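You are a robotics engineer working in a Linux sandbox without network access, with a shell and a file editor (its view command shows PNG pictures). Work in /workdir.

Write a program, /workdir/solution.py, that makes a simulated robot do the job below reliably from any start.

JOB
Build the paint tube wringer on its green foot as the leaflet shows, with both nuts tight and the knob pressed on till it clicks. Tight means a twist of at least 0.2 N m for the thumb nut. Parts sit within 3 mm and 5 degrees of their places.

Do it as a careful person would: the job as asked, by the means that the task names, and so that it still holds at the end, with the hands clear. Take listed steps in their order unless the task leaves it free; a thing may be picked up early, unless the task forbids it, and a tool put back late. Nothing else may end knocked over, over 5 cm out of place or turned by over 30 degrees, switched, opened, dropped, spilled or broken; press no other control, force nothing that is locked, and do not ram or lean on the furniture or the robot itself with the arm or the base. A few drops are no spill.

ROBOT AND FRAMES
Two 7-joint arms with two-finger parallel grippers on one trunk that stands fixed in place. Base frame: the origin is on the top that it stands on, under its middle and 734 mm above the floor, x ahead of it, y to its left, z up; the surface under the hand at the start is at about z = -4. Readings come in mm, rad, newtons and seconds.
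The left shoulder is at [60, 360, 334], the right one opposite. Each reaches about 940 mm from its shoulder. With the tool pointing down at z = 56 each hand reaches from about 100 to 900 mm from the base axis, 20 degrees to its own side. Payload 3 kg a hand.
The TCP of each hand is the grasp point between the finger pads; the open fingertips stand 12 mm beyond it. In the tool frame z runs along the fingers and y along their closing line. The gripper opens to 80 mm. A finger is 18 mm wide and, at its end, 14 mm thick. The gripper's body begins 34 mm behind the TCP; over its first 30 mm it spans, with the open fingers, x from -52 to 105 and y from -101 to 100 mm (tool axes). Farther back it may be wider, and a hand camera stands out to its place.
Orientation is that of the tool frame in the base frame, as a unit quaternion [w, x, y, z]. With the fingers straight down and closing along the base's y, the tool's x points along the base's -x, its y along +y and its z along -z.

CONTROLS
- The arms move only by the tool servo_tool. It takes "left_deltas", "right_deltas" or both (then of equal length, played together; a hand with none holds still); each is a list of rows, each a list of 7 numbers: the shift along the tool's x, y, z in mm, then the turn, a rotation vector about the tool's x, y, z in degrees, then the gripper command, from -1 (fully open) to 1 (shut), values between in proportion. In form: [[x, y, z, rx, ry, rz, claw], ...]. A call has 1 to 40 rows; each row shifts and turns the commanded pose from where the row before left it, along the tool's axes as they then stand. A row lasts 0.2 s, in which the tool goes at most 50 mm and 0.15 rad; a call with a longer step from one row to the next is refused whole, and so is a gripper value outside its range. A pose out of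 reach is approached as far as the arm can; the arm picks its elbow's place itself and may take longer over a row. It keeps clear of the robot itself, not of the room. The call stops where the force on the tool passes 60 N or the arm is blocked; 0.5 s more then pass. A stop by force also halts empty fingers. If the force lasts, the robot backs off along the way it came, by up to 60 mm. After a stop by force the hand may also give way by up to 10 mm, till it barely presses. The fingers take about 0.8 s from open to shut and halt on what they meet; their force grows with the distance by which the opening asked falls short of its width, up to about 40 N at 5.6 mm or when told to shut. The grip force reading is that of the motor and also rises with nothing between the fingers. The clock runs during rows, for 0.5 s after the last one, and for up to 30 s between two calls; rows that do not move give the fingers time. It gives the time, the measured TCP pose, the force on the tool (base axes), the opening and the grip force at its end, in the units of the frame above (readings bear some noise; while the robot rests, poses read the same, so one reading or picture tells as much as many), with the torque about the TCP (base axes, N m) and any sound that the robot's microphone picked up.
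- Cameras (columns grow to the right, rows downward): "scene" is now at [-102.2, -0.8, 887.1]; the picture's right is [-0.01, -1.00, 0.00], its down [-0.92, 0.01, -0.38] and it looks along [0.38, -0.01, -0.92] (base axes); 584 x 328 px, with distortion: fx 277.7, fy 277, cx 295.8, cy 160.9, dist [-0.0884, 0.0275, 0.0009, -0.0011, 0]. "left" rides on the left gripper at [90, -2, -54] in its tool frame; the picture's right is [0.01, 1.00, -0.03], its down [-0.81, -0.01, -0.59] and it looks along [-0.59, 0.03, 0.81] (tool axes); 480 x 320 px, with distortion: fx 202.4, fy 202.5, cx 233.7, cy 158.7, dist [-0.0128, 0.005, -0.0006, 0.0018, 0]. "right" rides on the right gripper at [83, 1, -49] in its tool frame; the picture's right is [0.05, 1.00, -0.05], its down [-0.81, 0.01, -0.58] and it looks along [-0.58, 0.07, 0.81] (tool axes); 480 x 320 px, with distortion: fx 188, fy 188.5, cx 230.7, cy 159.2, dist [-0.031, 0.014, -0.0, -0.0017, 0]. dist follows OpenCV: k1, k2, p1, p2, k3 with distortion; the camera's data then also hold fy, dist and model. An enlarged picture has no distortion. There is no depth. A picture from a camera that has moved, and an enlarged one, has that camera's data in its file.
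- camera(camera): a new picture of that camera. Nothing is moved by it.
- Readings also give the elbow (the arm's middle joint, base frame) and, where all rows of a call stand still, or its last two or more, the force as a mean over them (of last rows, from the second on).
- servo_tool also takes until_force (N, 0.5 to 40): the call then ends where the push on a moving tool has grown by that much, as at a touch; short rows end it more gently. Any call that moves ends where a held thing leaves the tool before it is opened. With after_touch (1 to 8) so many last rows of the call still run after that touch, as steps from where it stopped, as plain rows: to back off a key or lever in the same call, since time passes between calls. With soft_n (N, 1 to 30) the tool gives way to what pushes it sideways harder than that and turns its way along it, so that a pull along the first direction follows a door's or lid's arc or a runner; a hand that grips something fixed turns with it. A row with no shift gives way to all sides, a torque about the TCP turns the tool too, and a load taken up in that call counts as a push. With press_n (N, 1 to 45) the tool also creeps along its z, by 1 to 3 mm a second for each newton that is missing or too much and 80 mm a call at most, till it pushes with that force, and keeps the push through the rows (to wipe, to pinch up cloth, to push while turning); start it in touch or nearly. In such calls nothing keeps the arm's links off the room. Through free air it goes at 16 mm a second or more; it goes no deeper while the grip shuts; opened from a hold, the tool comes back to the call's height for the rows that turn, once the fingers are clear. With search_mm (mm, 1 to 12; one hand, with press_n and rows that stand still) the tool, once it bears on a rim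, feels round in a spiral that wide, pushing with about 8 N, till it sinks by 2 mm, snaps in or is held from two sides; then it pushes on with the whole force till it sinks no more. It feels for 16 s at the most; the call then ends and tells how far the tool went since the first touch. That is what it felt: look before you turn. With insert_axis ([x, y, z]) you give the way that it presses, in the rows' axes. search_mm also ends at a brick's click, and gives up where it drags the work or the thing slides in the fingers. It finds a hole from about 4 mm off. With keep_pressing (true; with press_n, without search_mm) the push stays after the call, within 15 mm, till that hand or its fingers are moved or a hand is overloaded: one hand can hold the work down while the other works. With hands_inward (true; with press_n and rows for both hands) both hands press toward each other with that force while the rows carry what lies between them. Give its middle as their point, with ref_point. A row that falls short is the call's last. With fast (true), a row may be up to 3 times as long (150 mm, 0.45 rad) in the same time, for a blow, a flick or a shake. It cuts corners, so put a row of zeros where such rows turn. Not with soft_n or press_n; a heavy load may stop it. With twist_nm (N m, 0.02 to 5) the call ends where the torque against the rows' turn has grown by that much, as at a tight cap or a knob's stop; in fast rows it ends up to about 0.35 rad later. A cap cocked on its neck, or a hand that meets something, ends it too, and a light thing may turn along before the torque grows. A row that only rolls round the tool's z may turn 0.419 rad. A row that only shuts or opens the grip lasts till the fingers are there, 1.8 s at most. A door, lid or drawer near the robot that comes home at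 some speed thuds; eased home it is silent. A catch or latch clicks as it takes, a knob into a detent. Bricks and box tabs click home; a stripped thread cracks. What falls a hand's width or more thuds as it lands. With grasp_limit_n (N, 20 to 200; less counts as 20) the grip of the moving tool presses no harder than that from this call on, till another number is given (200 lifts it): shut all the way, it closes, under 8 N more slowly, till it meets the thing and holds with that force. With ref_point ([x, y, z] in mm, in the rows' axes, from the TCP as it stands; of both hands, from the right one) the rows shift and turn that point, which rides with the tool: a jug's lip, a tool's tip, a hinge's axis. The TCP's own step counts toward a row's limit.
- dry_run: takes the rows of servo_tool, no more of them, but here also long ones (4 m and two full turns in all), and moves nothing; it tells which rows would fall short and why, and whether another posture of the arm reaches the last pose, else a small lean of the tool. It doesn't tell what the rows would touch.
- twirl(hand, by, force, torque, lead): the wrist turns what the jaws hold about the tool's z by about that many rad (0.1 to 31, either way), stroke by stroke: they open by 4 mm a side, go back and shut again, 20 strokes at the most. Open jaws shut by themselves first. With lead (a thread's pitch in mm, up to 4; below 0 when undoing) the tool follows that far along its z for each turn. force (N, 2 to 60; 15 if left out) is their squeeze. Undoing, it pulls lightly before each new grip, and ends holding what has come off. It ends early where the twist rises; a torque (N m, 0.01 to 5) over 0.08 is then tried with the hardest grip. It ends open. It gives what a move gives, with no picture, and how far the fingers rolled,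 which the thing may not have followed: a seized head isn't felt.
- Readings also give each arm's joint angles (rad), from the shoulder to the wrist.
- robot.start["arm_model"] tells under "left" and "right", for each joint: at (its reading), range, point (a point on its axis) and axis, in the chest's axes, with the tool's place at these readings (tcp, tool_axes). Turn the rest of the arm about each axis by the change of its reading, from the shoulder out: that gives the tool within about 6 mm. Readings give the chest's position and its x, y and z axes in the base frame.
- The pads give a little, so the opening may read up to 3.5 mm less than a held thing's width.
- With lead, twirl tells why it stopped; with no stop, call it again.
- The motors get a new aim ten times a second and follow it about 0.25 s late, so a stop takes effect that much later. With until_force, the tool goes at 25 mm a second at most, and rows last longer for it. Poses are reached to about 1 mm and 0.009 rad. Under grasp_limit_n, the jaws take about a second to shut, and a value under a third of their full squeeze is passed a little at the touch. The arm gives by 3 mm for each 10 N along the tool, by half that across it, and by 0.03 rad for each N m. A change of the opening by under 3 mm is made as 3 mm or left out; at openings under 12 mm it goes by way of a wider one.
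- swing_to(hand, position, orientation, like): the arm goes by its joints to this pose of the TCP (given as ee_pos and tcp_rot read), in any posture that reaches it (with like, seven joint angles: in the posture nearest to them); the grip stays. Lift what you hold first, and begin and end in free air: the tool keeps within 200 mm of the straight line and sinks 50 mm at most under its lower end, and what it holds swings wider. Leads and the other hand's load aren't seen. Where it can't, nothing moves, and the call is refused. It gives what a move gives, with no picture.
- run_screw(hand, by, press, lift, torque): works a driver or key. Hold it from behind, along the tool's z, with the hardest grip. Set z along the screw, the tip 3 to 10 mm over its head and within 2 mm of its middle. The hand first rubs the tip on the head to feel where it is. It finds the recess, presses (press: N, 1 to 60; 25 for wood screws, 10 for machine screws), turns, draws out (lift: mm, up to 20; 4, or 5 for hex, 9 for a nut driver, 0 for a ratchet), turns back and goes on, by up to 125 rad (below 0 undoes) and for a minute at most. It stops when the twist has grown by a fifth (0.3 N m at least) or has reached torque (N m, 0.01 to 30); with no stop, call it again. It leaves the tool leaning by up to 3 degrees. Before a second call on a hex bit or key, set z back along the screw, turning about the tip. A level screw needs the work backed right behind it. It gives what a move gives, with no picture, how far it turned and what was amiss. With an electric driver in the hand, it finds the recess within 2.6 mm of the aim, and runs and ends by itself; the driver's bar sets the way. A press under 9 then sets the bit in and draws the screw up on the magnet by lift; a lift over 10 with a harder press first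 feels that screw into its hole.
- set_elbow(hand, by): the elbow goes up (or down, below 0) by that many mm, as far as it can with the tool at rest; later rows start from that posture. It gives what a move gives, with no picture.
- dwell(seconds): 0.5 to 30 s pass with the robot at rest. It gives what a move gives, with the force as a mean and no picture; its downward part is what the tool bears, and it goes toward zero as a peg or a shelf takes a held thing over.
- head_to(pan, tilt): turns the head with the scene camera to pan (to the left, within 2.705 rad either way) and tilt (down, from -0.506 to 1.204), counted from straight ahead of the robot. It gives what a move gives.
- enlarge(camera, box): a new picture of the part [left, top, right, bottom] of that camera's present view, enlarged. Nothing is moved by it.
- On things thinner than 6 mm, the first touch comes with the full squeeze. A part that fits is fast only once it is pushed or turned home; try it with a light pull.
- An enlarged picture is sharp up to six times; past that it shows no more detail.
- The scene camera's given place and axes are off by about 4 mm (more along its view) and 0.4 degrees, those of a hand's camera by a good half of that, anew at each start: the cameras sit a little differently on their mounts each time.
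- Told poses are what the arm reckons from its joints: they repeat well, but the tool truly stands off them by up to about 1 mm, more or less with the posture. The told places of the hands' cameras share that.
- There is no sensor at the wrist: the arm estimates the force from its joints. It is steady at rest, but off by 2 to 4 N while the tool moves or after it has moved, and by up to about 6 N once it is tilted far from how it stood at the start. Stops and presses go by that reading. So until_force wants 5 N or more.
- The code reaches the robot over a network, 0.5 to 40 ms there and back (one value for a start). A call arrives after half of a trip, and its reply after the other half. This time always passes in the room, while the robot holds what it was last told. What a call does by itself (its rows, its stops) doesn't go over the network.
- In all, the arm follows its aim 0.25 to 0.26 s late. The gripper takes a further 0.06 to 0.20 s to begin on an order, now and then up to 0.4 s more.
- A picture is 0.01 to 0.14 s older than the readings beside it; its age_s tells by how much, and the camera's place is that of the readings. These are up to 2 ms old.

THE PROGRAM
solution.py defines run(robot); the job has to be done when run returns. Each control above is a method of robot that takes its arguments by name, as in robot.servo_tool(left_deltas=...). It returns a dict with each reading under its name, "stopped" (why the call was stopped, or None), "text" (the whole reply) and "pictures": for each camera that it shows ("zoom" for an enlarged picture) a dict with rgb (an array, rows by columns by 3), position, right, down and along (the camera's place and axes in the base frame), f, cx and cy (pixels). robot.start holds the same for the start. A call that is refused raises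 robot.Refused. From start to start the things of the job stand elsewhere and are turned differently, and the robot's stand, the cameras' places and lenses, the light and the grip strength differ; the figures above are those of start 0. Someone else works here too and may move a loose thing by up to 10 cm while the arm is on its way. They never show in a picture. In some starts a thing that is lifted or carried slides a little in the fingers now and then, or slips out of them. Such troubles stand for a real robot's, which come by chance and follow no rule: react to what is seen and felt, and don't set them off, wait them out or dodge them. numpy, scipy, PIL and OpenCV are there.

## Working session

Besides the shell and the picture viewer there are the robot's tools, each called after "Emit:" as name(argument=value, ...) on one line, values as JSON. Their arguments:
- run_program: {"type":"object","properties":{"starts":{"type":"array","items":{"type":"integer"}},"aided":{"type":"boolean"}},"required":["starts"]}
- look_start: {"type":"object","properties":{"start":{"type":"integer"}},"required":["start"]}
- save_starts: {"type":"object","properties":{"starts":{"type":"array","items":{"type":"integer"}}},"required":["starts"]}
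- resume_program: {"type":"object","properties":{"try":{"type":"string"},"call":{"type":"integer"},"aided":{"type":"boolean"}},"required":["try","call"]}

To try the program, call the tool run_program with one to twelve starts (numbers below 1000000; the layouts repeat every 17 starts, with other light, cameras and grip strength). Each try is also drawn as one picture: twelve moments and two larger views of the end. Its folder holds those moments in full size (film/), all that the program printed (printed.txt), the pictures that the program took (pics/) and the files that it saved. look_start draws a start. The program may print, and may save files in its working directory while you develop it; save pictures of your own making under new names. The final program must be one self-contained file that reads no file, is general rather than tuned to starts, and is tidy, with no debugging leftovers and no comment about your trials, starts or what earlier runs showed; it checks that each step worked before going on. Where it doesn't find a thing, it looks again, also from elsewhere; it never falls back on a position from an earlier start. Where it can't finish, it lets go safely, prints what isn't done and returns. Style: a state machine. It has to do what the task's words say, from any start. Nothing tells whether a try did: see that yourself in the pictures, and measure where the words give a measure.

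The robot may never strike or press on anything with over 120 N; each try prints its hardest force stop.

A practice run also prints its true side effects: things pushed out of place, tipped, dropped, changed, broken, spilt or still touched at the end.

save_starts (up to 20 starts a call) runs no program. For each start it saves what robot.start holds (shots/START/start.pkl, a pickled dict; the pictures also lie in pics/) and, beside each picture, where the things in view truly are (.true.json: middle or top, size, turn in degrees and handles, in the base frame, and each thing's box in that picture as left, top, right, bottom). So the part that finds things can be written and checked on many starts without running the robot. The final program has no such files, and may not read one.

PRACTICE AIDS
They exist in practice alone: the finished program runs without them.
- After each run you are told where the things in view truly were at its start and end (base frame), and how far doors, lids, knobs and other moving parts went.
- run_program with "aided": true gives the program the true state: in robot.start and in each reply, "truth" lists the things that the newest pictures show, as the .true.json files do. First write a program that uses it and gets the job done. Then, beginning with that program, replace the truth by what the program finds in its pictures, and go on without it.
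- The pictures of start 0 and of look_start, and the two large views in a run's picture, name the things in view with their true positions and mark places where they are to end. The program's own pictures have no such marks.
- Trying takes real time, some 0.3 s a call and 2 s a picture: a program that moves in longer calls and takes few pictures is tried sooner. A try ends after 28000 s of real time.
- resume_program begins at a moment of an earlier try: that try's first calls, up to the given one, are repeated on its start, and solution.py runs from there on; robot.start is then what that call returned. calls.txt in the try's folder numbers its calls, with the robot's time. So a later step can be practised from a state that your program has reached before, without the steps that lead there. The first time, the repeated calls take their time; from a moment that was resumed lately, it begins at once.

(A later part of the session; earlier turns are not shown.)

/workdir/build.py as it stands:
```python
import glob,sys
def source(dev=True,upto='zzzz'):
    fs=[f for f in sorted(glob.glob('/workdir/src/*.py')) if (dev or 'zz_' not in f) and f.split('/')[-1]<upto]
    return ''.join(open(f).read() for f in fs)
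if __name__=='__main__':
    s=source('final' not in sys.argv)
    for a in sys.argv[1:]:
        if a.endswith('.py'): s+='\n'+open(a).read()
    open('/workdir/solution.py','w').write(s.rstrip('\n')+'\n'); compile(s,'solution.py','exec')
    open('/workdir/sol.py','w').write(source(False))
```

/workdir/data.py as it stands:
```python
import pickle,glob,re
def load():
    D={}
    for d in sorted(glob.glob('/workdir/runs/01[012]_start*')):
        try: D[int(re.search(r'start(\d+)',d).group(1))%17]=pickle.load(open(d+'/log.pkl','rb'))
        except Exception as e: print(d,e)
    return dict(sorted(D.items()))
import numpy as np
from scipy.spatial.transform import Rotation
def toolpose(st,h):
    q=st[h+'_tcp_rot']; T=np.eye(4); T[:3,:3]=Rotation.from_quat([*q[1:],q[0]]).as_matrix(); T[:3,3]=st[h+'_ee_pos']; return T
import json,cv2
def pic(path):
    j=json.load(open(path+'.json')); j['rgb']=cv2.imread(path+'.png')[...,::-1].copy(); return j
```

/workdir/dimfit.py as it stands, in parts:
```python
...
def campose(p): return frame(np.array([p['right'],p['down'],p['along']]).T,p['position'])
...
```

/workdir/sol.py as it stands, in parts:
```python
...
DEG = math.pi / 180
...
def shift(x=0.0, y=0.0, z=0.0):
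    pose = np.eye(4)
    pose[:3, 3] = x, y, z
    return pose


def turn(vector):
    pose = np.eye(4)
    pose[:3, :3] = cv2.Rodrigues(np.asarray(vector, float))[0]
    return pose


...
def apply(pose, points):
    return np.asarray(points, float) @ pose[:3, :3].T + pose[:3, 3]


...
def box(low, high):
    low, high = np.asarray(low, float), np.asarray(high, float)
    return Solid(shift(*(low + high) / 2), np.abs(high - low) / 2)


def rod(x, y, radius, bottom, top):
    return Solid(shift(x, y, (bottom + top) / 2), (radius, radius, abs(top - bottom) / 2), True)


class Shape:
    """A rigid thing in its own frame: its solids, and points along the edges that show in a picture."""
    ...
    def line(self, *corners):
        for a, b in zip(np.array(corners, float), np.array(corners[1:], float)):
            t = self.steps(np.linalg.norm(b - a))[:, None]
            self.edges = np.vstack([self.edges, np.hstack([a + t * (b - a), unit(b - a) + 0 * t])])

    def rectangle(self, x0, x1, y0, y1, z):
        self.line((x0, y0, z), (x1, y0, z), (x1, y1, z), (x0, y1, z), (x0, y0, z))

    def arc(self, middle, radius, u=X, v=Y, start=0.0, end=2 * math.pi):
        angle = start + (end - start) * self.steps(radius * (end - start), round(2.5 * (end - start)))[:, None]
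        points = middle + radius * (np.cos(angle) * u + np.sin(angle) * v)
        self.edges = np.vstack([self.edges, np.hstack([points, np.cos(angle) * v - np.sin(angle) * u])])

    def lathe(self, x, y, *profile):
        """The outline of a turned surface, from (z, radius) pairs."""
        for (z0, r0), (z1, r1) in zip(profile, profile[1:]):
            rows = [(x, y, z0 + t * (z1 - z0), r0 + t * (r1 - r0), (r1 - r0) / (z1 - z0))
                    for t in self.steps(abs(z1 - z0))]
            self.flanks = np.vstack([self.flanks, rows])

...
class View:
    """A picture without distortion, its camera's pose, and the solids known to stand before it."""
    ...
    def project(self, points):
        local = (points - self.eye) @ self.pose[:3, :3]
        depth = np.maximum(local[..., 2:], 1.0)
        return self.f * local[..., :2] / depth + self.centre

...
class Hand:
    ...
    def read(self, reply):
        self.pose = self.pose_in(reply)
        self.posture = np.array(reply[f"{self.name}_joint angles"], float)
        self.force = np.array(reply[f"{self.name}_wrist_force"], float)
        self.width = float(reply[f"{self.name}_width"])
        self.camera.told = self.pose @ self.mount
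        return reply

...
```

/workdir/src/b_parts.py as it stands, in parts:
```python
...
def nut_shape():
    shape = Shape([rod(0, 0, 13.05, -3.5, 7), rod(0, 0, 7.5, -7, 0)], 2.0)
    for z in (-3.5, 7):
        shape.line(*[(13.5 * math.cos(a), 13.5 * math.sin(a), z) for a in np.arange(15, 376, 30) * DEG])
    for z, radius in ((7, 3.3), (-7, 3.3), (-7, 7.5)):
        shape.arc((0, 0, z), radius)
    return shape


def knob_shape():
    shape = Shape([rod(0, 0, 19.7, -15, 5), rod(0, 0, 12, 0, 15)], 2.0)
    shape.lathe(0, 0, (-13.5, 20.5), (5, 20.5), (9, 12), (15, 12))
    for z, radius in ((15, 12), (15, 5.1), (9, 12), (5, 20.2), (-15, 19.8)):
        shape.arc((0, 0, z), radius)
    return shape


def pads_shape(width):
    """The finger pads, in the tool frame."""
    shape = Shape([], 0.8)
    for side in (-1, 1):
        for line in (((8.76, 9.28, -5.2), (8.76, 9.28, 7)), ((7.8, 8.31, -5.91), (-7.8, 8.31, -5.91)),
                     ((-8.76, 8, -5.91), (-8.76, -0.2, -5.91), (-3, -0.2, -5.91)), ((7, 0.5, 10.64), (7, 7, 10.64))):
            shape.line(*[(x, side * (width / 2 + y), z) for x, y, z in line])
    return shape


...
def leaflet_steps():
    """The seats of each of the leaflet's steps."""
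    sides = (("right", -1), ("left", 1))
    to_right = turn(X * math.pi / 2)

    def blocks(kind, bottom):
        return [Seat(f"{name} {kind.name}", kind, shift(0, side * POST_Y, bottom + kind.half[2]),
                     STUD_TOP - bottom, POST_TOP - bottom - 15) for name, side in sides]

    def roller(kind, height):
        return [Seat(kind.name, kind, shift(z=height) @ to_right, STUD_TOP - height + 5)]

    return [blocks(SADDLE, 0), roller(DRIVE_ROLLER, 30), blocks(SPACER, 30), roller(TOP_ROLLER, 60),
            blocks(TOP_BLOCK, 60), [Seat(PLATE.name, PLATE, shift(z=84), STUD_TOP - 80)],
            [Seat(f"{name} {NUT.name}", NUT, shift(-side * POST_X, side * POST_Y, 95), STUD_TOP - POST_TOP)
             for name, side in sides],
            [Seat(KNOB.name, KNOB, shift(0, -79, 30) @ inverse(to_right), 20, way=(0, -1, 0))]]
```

View /tmp/l.png

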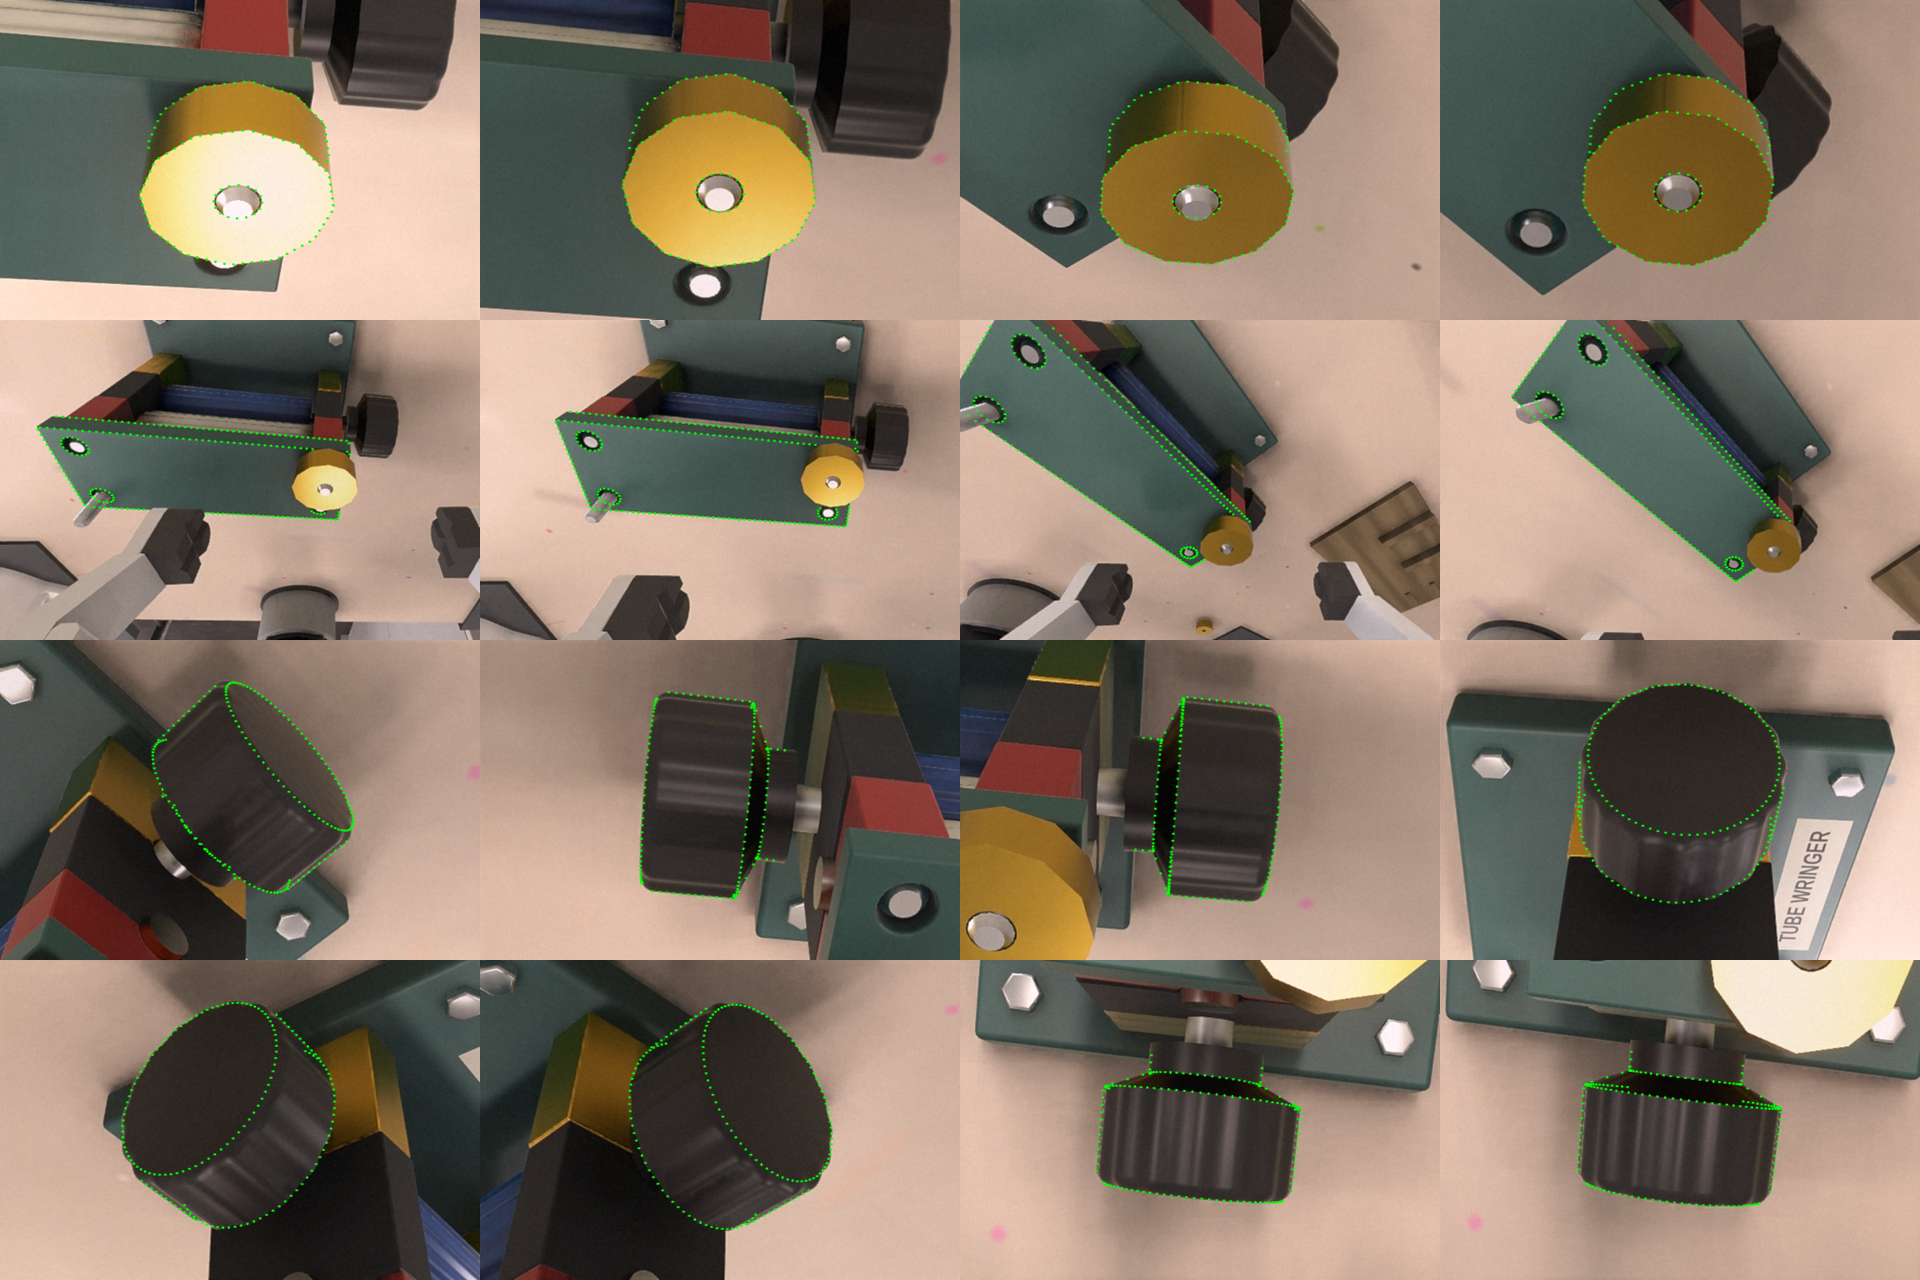

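```bash
cd /workdir; python3 - <<'E'
s=open('src/b_parts.py').read()
s=s.replace("rod(0, 0, 13.05, -3.5, 7)","rod(0, 0, 13.05, -3, 7)").replace("for z in (-3.5, 7):","for z in (-3, 7):").replace("((7, 3.3), (-7, 3.3), (-7, 7.5))","((7, 3.35), (-7, 3.35), (-7, 7.5))")
i=s.index('def knob_shape'); j=s.index('def pads_shape')
s=s[:i]+'''def knob_shape():
    shape = Shape([rod(0, 0, 19.3, -15, 5), rod(0, 0, 11.65, 0, 15)], 2.0)
    shape.lathe(0, 0, (-13.5, 20.65), (5.1, 20.65), (9, 11.65), (15, 11.65))
    for z, radius in ((15, 11.65), (15, 5.0), (9, 11.65), (5.1, 20.4), (-14.7, 19.3)):
        shape.arc((0, 0, z), radius)
    return shape


'''+s[j:]
s=s.replace("shift(0, -79, 30)","shift(0, -79.3, 30)")
s=s.replace('''def pads_shape''','''def leaflet_shape():
    """The sheet and its ruled panels, leaning back, about the middle of its lower edge."""
    shape = Shape([box((0, -210, -4), (328, 210, 0))], 9.0)
    shape.rectangle(0, 328, -210, 210, 0)
    return shape


def pads_shape''')
open('src/b_parts.py','w').write(s)
E
python3 build.py; cat > /tmp/g.py <<'E'
from world import *; from dimfit import campose
D=load(); ims=[]
for k,d in D.items():
    t=[t for t in d['truth'] if t['name']=='leaflet'][0]; dd,h,w=sorted(t['size']); print(k,t['size'],t['foot_top_z'],round(w/h,3),round(dd/h,3))
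    if k in (0,1,5,9):
        p=[l for l in d['log'] if l['tag']=='leaflet'][0]['pic']; v=View(p,campose(p))
        P=shift(*t['centre'])@turn((t['yaw']+90)*DEG*Z)@turn(-55*DEG*Y)@shift(z=3); s=w/420
        g=np.stack(np.meshgrid(np.arange(230,-230,-.5),np.arange(185,-185,-.5)),-1)[...,::-1]*s
        uv=v.project(apply(P,np.concatenate([g,0*g[...,:1]],-1))).astype(np.float32)
        ims.append(cv2.remap(v.rgb[...,::-1],uv,None,cv2.INTER_CUBIC))
cv2.imwrite('/tmp/l.png',np.vstack([np.hstack(ims[:2]),np.hstack(ims[2:])]))
E
python3 - < /tmp/g.py
```

```text
0 [421.0, 193.0, 266.0] [-4.0, 263.0] 1.583 0.726
1 [402.0, 184.0, 254.0] [-2.0, 252.0] 1.583 0.724
2 [406.0, 186.0, 256.0] [-10.0, 246.0] 1.586 0.727
3 [394.0, 181.0, 249.0] [-6.0, 243.0] 1.582 0.727
4 [405.0, 186.0, 256.0] [-8.0, 248.0] 1.582 0.727
5 [431.0, 198.0, 272.0] [0.0, 272.0] 1.585 0.728
6 [430.0, 197.0, 272.0] [-9.0, 263.0] 1.581 0.724
7 [398.0, 182.0, 251.0] [-6.0, 245.0] 1.586 0.725
8 [416.0, 191.0, 263.0] [-2.0, 261.0] 1.582 0.726
9 [410.0, 188.0, 259.0] [-8.0, 251.0] 1.583 0.726
10 [393.0, 180.0, 249.0] [-5.0, 243.0] 1.578 0.723
11 [450.0, 207.0, 285.0] [-7.0, 278.0] 1.579 0.726
12 [400.0, 183.0, 253.0] [-5.0, 248.0] 1.581 0.723
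13 [437.0, 200.0, 276.0] [-8.0, 268.0] 1.583 0.725
14 [421.0, 193.0, 266.0] [-7.0, 259.0] 1.583 0.726
15 [407.0, 187.0, 257.0] [-4.0, 253.0] 1.584 0.728
16 [397.0, 182.0, 251.0] [-1.0, 250.0] 1.582 0.725
```

View /tmp/l.png

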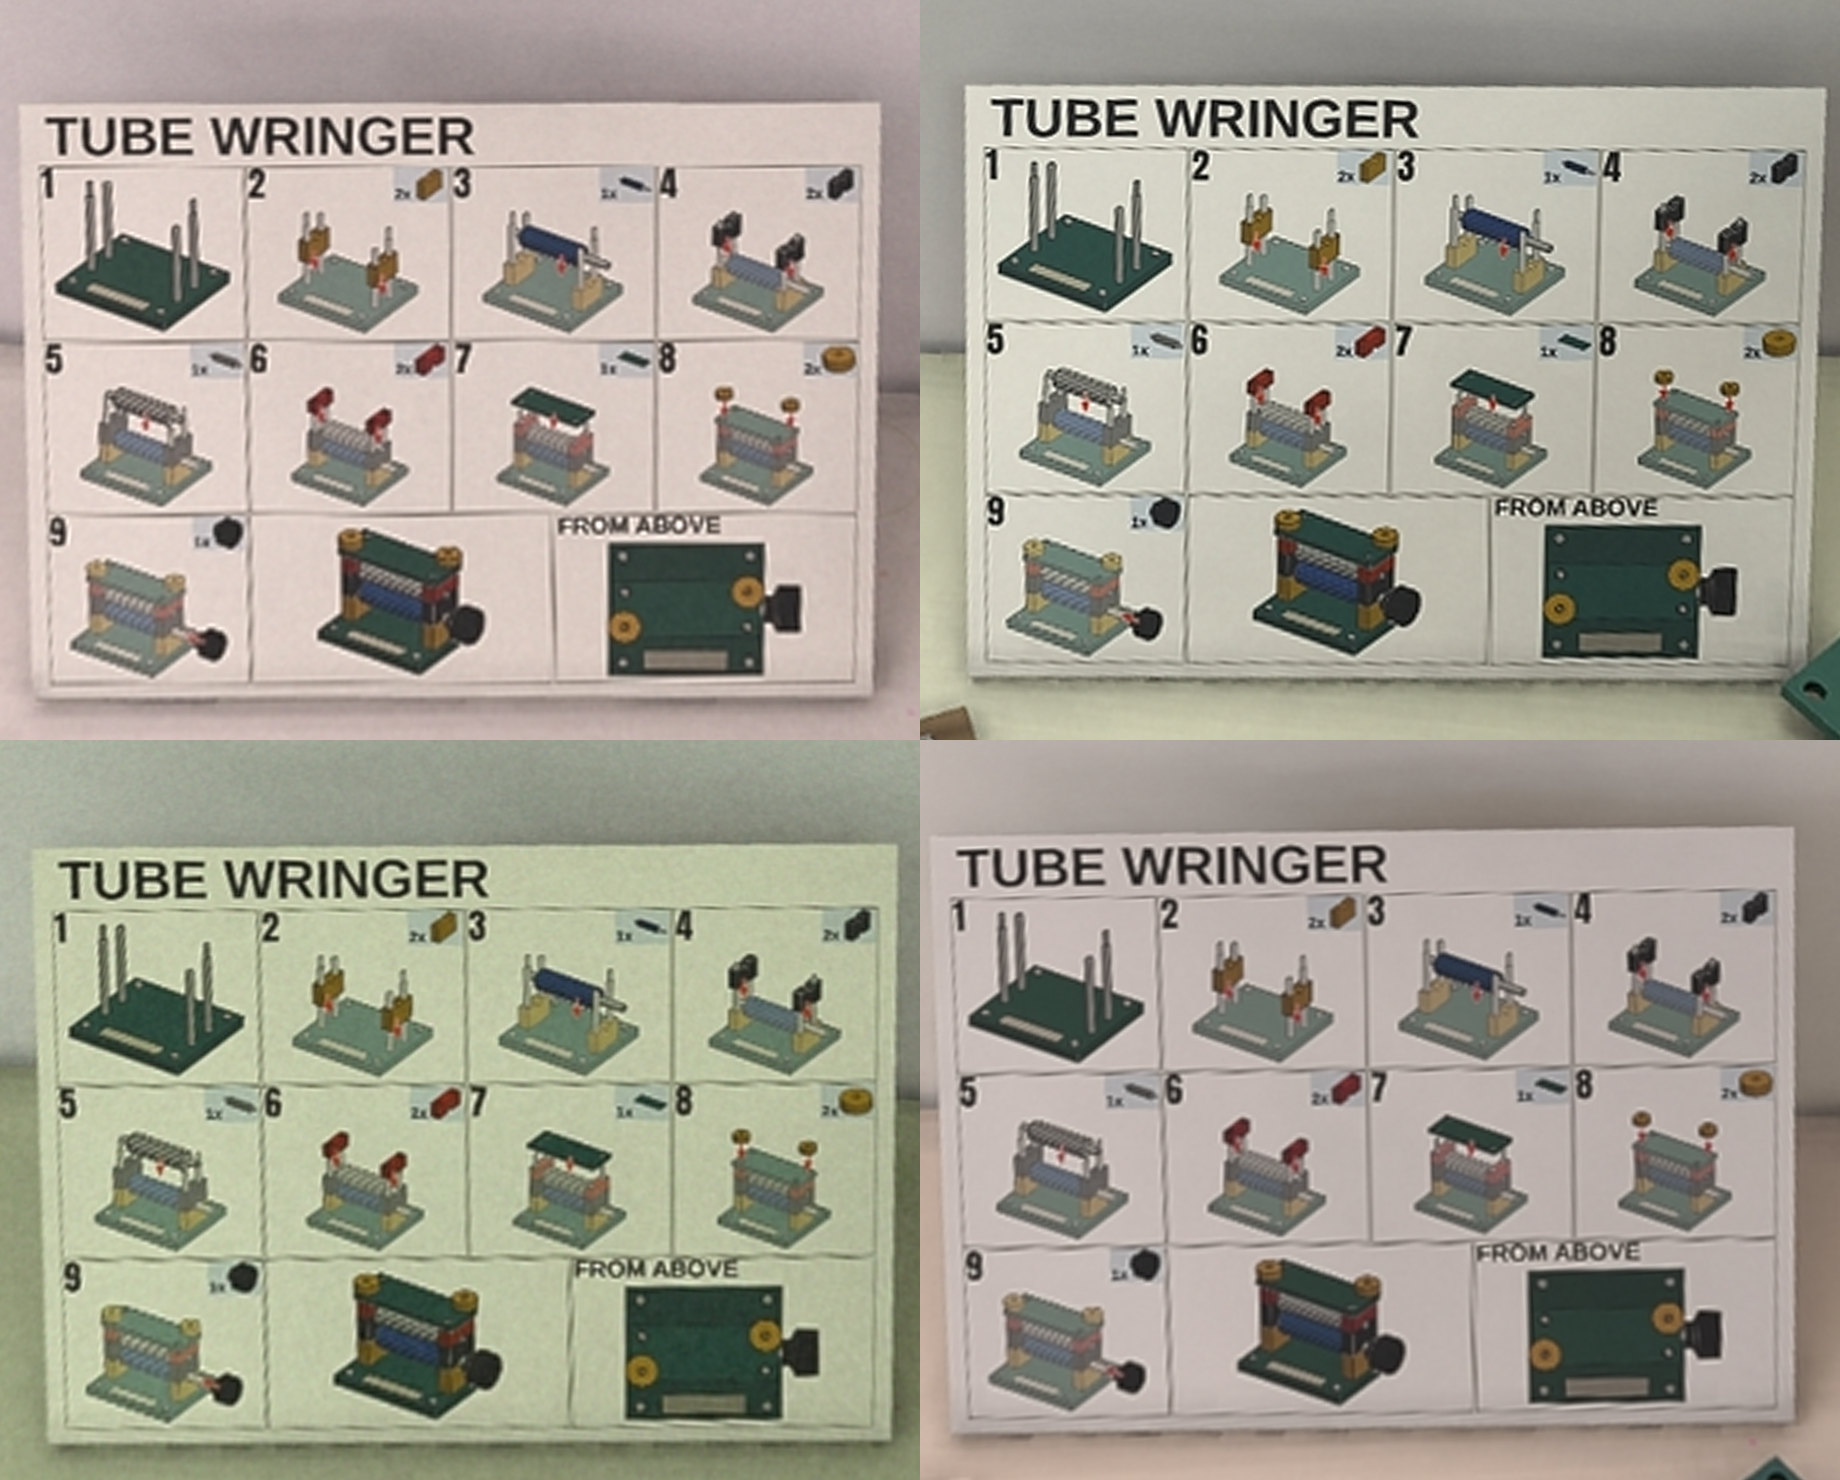

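```bash
cd /workdir; cat > /tmp/g.py <<'E'
from world import *; from dimfit import campose
from scipy.optimize import least_squares
np.set_printoptions(precision=1,suppress=True,linewidth=200)
D=load()
C={0:[(20,103),(880,101),(873,689),(36,691),(40,167),(865,166),(855,681),(51,683),(45,342),(48,514),(556,514)],9:[(930,837),(1794,827),(1788,1411),(952,1426),(951,901),(1777,891),(1770,1404),(968,1418),(956,1077),(963,1250),(1470,1241)]}
for k,c in C.items():
    d=D[k]; t=[t for t in d['truth'] if t['name']=='leaflet'][0]; dd,h,w=sorted(t['size']); s=w/420
    p=[l for l in d['log'] if l['tag']=='leaflet'][0]['pic']; v=View(p,campose(p))
    P=shift(*t['centre'])@turn((t['yaw']+90)*DEG*Z)@turn(-55*DEG*Y)@shift(z=3)
    c=np.array(c,float)-((920,740) if k else (0,0)); uv=v.project(apply(P,np.c_[185-c[:,1]/2,230-c[:,0]/2,0*c[:,0]]*s))
    def pose(x): return shift(*x[:3])@turn(x[3]*DEG*Z)@turn(-x[4]*DEG*Y)
    def f(x):
        L,g,a,b,c2,d2,e=x[5:]
        return (v.project(apply(pose(x),s*np.array([(L,210,0),(L,-210,0),(0,-210,0),(0,210,0),(a,g,0),(a,-g,0),(b,-g,0),(b,g,0),(c2,g,0),(d2,g,0),(d2,e,0)])))-uv).ravel()
    r=least_squares(f,[t['centre'][0]-96,t['centre'][1],0,0,60,297,201,260,5,175,90,-50]); print(r.x,r.cost,t)
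E
python3 - < /tmp/g.py
```

```text
[524.1  34.6  -4.2  -0.9  60.4 298.6 201.7 266.7   4.2 179.   91.3 -51.1] 0.5096132987397212 {'name': 'leaflet', 'centre': [616.0, 30.0, 129.0], 'size': [421.0, 193.0, 266.0], 'yaw': -91.0, 'tilt': 0, 'foot_top_z': [-4.0, 263.0]}
[549.   58.8  -2.8  -3.   60.8 298.  201.4 266.3   3.9 178.2  90.8 -49.9] 2.640925395200058 {'name': 'leaflet', 'centre': [635.0, 49.0, 122.0], 'size': [410.0, 188.0, 259.0], 'yaw': -94.0, 'tilt': 0, 'foot_top_z': [-8.0, 251.0]}
```

```bash
cd /workdir; python3 - <<'E'
s=open('src/b_parts.py').read()
i=s.index('def leaflet_shape'); j=s.index('def pads_shape')
s=s[:i]+'''def leaflet_shape():
    """The sheet with its ruled panels; x runs up the sheet from the middle of its lower edge."""
    shape = Shape([box((0, -210, -60), (298, 210, 0))], 9.0)
    shape.rectangle(0, 298, -210, 210, 0)
    for x in (4, 91, 178.5, 266.5):
        shape.line((x, -201.5, 0), (x, 201.5, 0))
    for y, start, end in ((201.5, 4, 266), (100.7, 4, 266), (0, 91, 266), (-50.4, 4, 91), (-100.7, 91, 266),
                          (-201.5, 4, 266)):
        shape.line((start, y, 0), (end, y, 0))
    return shape


'''+s[j:]
open('src/b_parts.py','w').write(s)
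E
python3 build.py; cat > /tmp/m.py <<'E'
from world import *; from dimfit import campose
def colour_masks(view,density):
    sharp=view.rgb.astype(np.float32)+4
    image=cv2.GaussianBlur(sharp,(0,0),1.0)
    grey=image.mean(2); low,high=np.percentile(grey,(50,85))
    image/=np.median(image[(grey>=low)&(grey<=high)],axis=0)
    red,blue=np.log(image[...,0]/image[...,1]),np.log(image[...,2]/image[...,1])
    light=image.max(2)
    small=cv2.medianBlur(light[::4,::4].copy(),5)
    k=int(170*density/4)
    light=light/np.clip(cv2.resize(ndimage.grey_closing(small,size=(k,k)),light.shape[::-1]),0.6,None)
    g=np.log(sharp.mean(2))
    ribs=cv2.morphologyEx(g,cv2.MORPH_CLOSE,np.ones((5,5)))-cv2.morphologyEx(g,cv2.MORPH_OPEN,np.ones((5,5)))
    ribs=cv2.medianBlur(ribs,5)
    return dict(brass=(blue<-0.42)&(red>-0.1)&(red<0.5),red=(red>0.42)&(blue>-0.4),blue=(blue>0.28)&(red<-0.2),green=(red<-0.2)&(np.abs(blue)<0.2),
      black=(light<0.47)&(np.abs(red)<0.15)&(blue-red>-0.1),steel=(light>0.55)&(ribs>0.16)&(blue-red>-0.06)&(blue-red<0.35)&(np.abs(red)<0.2),
      other=(light<0.68)|(np.hypot(red,blue)>0.3))
COL=dict(other=(90,90,90),brass=(0,200,255),red=(0,0,255),blue=(255,0,0),green=(0,160,0),black=(0,0,0),steel=(255,0,255))
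def paint(v,den):
    M=colour_masks(v,den); im=np.full_like(v.rgb,230)
    for n,c in COL.items(): im[cv2.morphologyEx(np.uint8(M[n]),cv2.MORPH_OPEN,np.ones((3,3)))>0]=c
    return im
D=load()
E
cat /tmp/m.py - > /tmp/g.py <<'E'
ims=[]
for k in (0,3,5,8,11,14):
    p=[l for l in D[k]['log'] if l['tag']=='tile'][1]['pic']; v=View(p,campose(p))
    q=[l for l in D[k]['log'] if l['tag']=='high'][1]['pic']; w=View(q,campose(q))
    ims.append(np.hstack([v.rgb[:320,:,::-1],paint(v,.65)[:320],w.rgb[...,::-1],paint(w,.5)])[:260])
cv2.imwrite('/tmp/l.png',np.vstack(ims))
E
python3 - < /tmp/g.py
```

```text
(no output)
```

View /tmp/l.png

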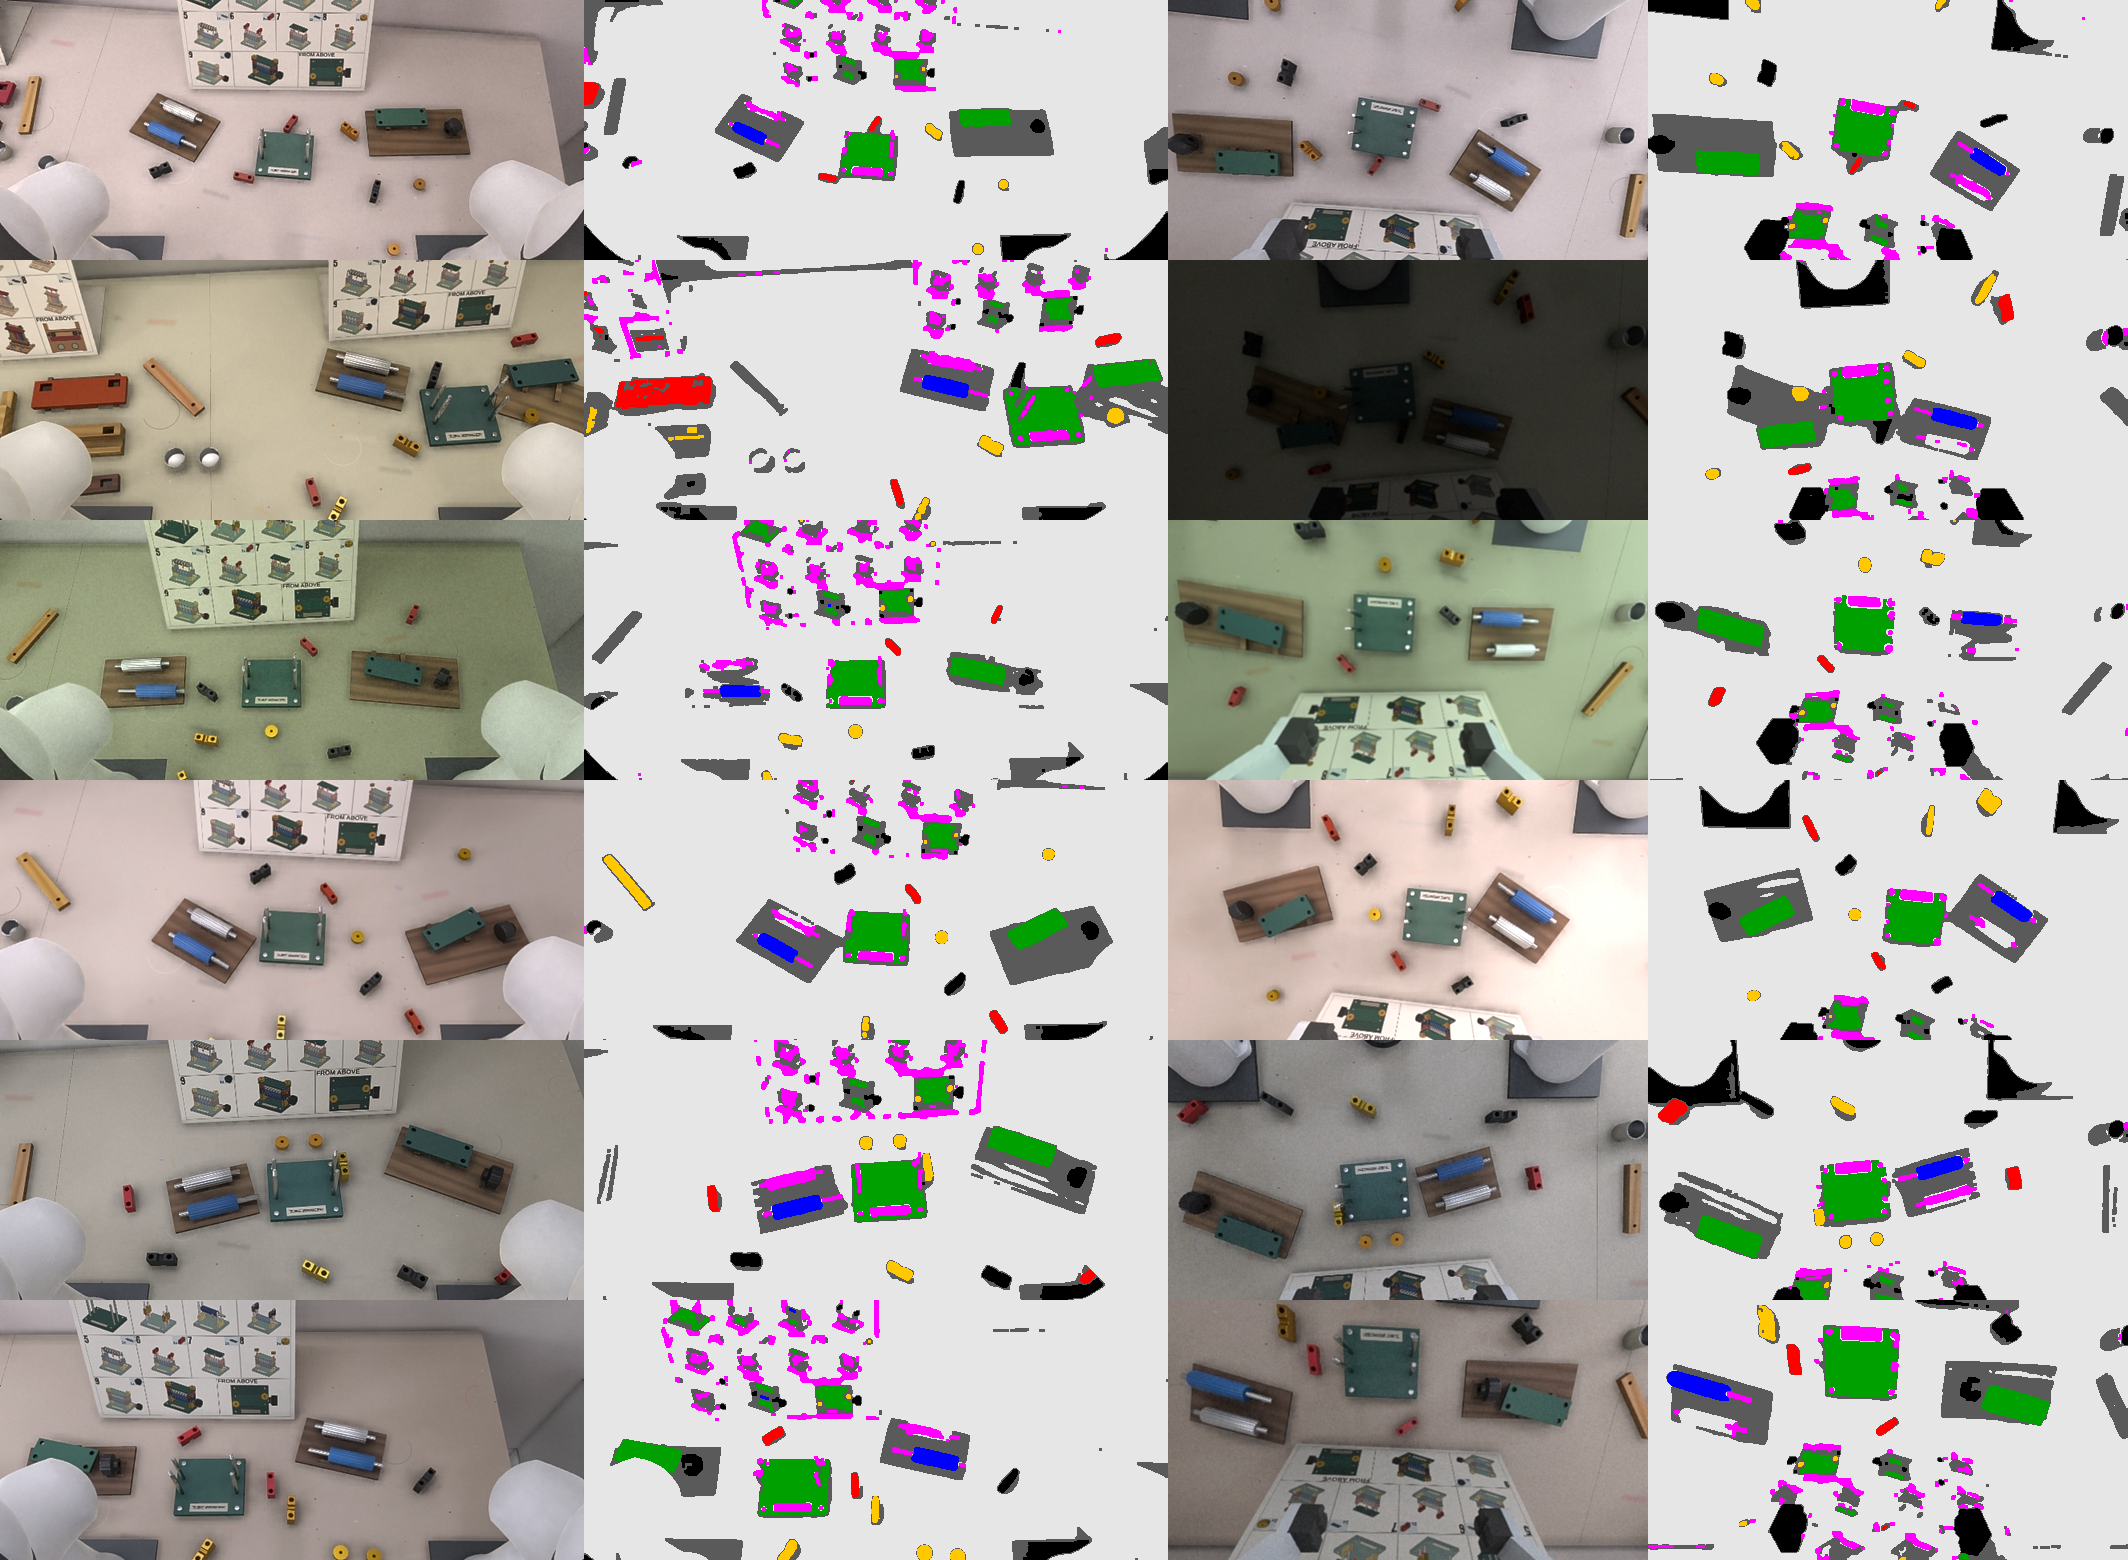

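```bash
cd /workdir; python3 - <<'E'
s=open('/tmp/m.py').read()
i=s.index("    g=np.log"); j=s.index("    return dict")
s=s[:i]+'''    disc=lambda mm:cv2.getStructuringElement(cv2.MORPH_ELLIPSE,(int(mm*density)|1,)*2)
    g=np.log(image[...,2]); edges=np.uint8(cv2.morphologyEx(g,cv2.MORPH_GRADIENT,np.ones((3,3)))>0.13)
    busy=cv2.morphologyEx(edges,cv2.MORPH_CLOSE,disc(22))>0
    ridge=cv2.morphologyEx(g,cv2.MORPH_TOPHAT,disc(36))>0.1
    steel=cv2.morphologyEx(cv2.morphologyEx(np.uint8(ridge&(light>0.55)&(blue-red>-0.1)&(np.abs(red)<0.25)),cv2.MORPH_CLOSE,disc(8)),cv2.MORPH_OPEN,disc(13))>0
'''+s[j:]
s=s.replace("steel=(light>0.55)&(ribs>0.16)&(blue-red>-0.06)&(blue-red<0.35)&(np.abs(red)<0.2)","steel=steel").replace("other=(light<0.68)|(np.hypot(red,blue)>0.3)","other=(np.log(light)/.42)**2+(red/.17)**2+(blue/.3)**2>1").replace("light<0.47","light<0.52")
open('/tmp/m.py','w').write(s)
E
cat /tmp/m.py - > /tmp/g.py <<'E'
ims=[]
for k in (1,5,6,7,11,12):
    p=[l for l in D[k]['log'] if l['tag']=='tile'][1]['pic']; v=View(p,campose(p))
    q=[l for l in D[k]['log'] if l['tag']=='high'][1]['pic']; w=View(q,campose(q))
    ims.append(np.hstack([v.rgb[:320,:,::-1],paint(v,.65)[:320],w.rgb[...,::-1],paint(w,.5)])[30:250])
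cv2.imwrite('/tmp/l.png',np.vstack(ims))
for k in D: print(k,[(l['cam'][0]+str(int(l['pic']['rgb'].mean()))) for l in D[k]['log'][:17]])
E
python3 - < /tmp/g.py
```

```text
0 ['l178', 'l178', 'r137', 'r142', 's156', 's162', 's167', 's169', 'l168', 'l156', 'l150', 'l157', 'l144', 'l145', 'l153', 's143', 's164']
1 ['l150', 'l163', 'r118', 'r101', 's148', 's164', 's162', 's155', 'r139', 'r140', 'r117', 'r128', 'r126', 'r123', 'r118', 's172', 's148']
2 ['l181', 'l180', 'r163', 'r170', 's158', 's170', 's156', 's165', 'r178', 'r164', 'r132', 'r149', 's165', 's172', 's164', 's165', 's179']
3 ['l114', 'l115', 'r29', 'r28', 's144', 's153', 's152', 's145', 'r36', 'r34', 'r24', 'r17', 'r24', 's143', 's170', 's123', 's135']
4 ['l176', 'l165', 'r152', 'r151', 's146', 's155', 's157', 's171', 'l171', 'l174', 'l140', 'l148', 'l155', 'l121', 'l141', 's157', 's166']
5 ['l166', 'l149', 'r125', 'r123', 's133', 's130', 's140', 's144', 'l131', 'l144', 'l114', 'l115', 'l114', 'l112', 'l114', 's133', 's121']
6 ['l137', 'l135', 'r134', 'r128', 's153', 's173', 's167', 's167', 'r161', 'r159', 'r155', 'r163', 'r148', 'r139', 'r156', 's179', 's172']
7 ['l128', 'l135', 'r140', 'r132', 's145', 's146', 's149', 's139', 'r137', 'r147', 'r107', 'r120', 'r119', 'r110', 'r106', 's119', 's157']
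8 ['l143', 'l154', 'r194', 'r178', 's155', 's165', 's167', 's172', 'r199', 'r192', 'r174', 'r190', 'r177', 'r173', 'r192', 's171', 's161']
9 ['l138', 'l151', 'r131', 'r138', 's140', 's151', 's154', 's157', 'l137', 'l139', 'l125', 'l137', 'l126', 'l126', 'l122', 's161', 's140']
10 ['l154', 'l145', 'r128', 'r122', 's109', 's118', 's127', 's127', 'r145', 'r138', 'r126', 'r124', 'r118', 'r120', 'r130', 's113', 's121']
11 ['l148', 'l164', 'r134', 'r109', 's128', 's136', 's139', 's143', 'r131', 'r128', 'r109', 'r105', 'r107', 'r112', 'r111', 's141', 's113']
12 ['l140', 'l131', 'r123', 'r108', 's133', 's139', 's143', 's144', 'r122', 'r129', 'r113', 'r114', 'r112', 'r102', 'r117', 's136', 's128']
13 ['l163', 'l149', 'r136', 'r123', 's153', 's158', 's160', 's166', 'l145', 'l158', 'l141', 'l131', 'l151', 'l132', 's161', 's145', 's153']
14 ['l149', 'l156', 'r135', 'r121', 's136', 's137', 's143', 's151', 'l132', 'l120', 'l109', 'l106', 'l103', 's130', 's127', 's137', 's133']
15 ['l176', 'l163', 'r139', 'r133', 's138', 's149', 's150', 's152', 'l167', 'l175', 'l137', 'l148', 'l149', 'l153', 'l147', 's137', 's157']
16 ['l165', 'l165', 'r154', 'r126', 's128', 's139', 's144', 's148', 'r151', 'r146', 'r133', 'r115', 'r121', 'r134', 's141', 's144', 's155']
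```

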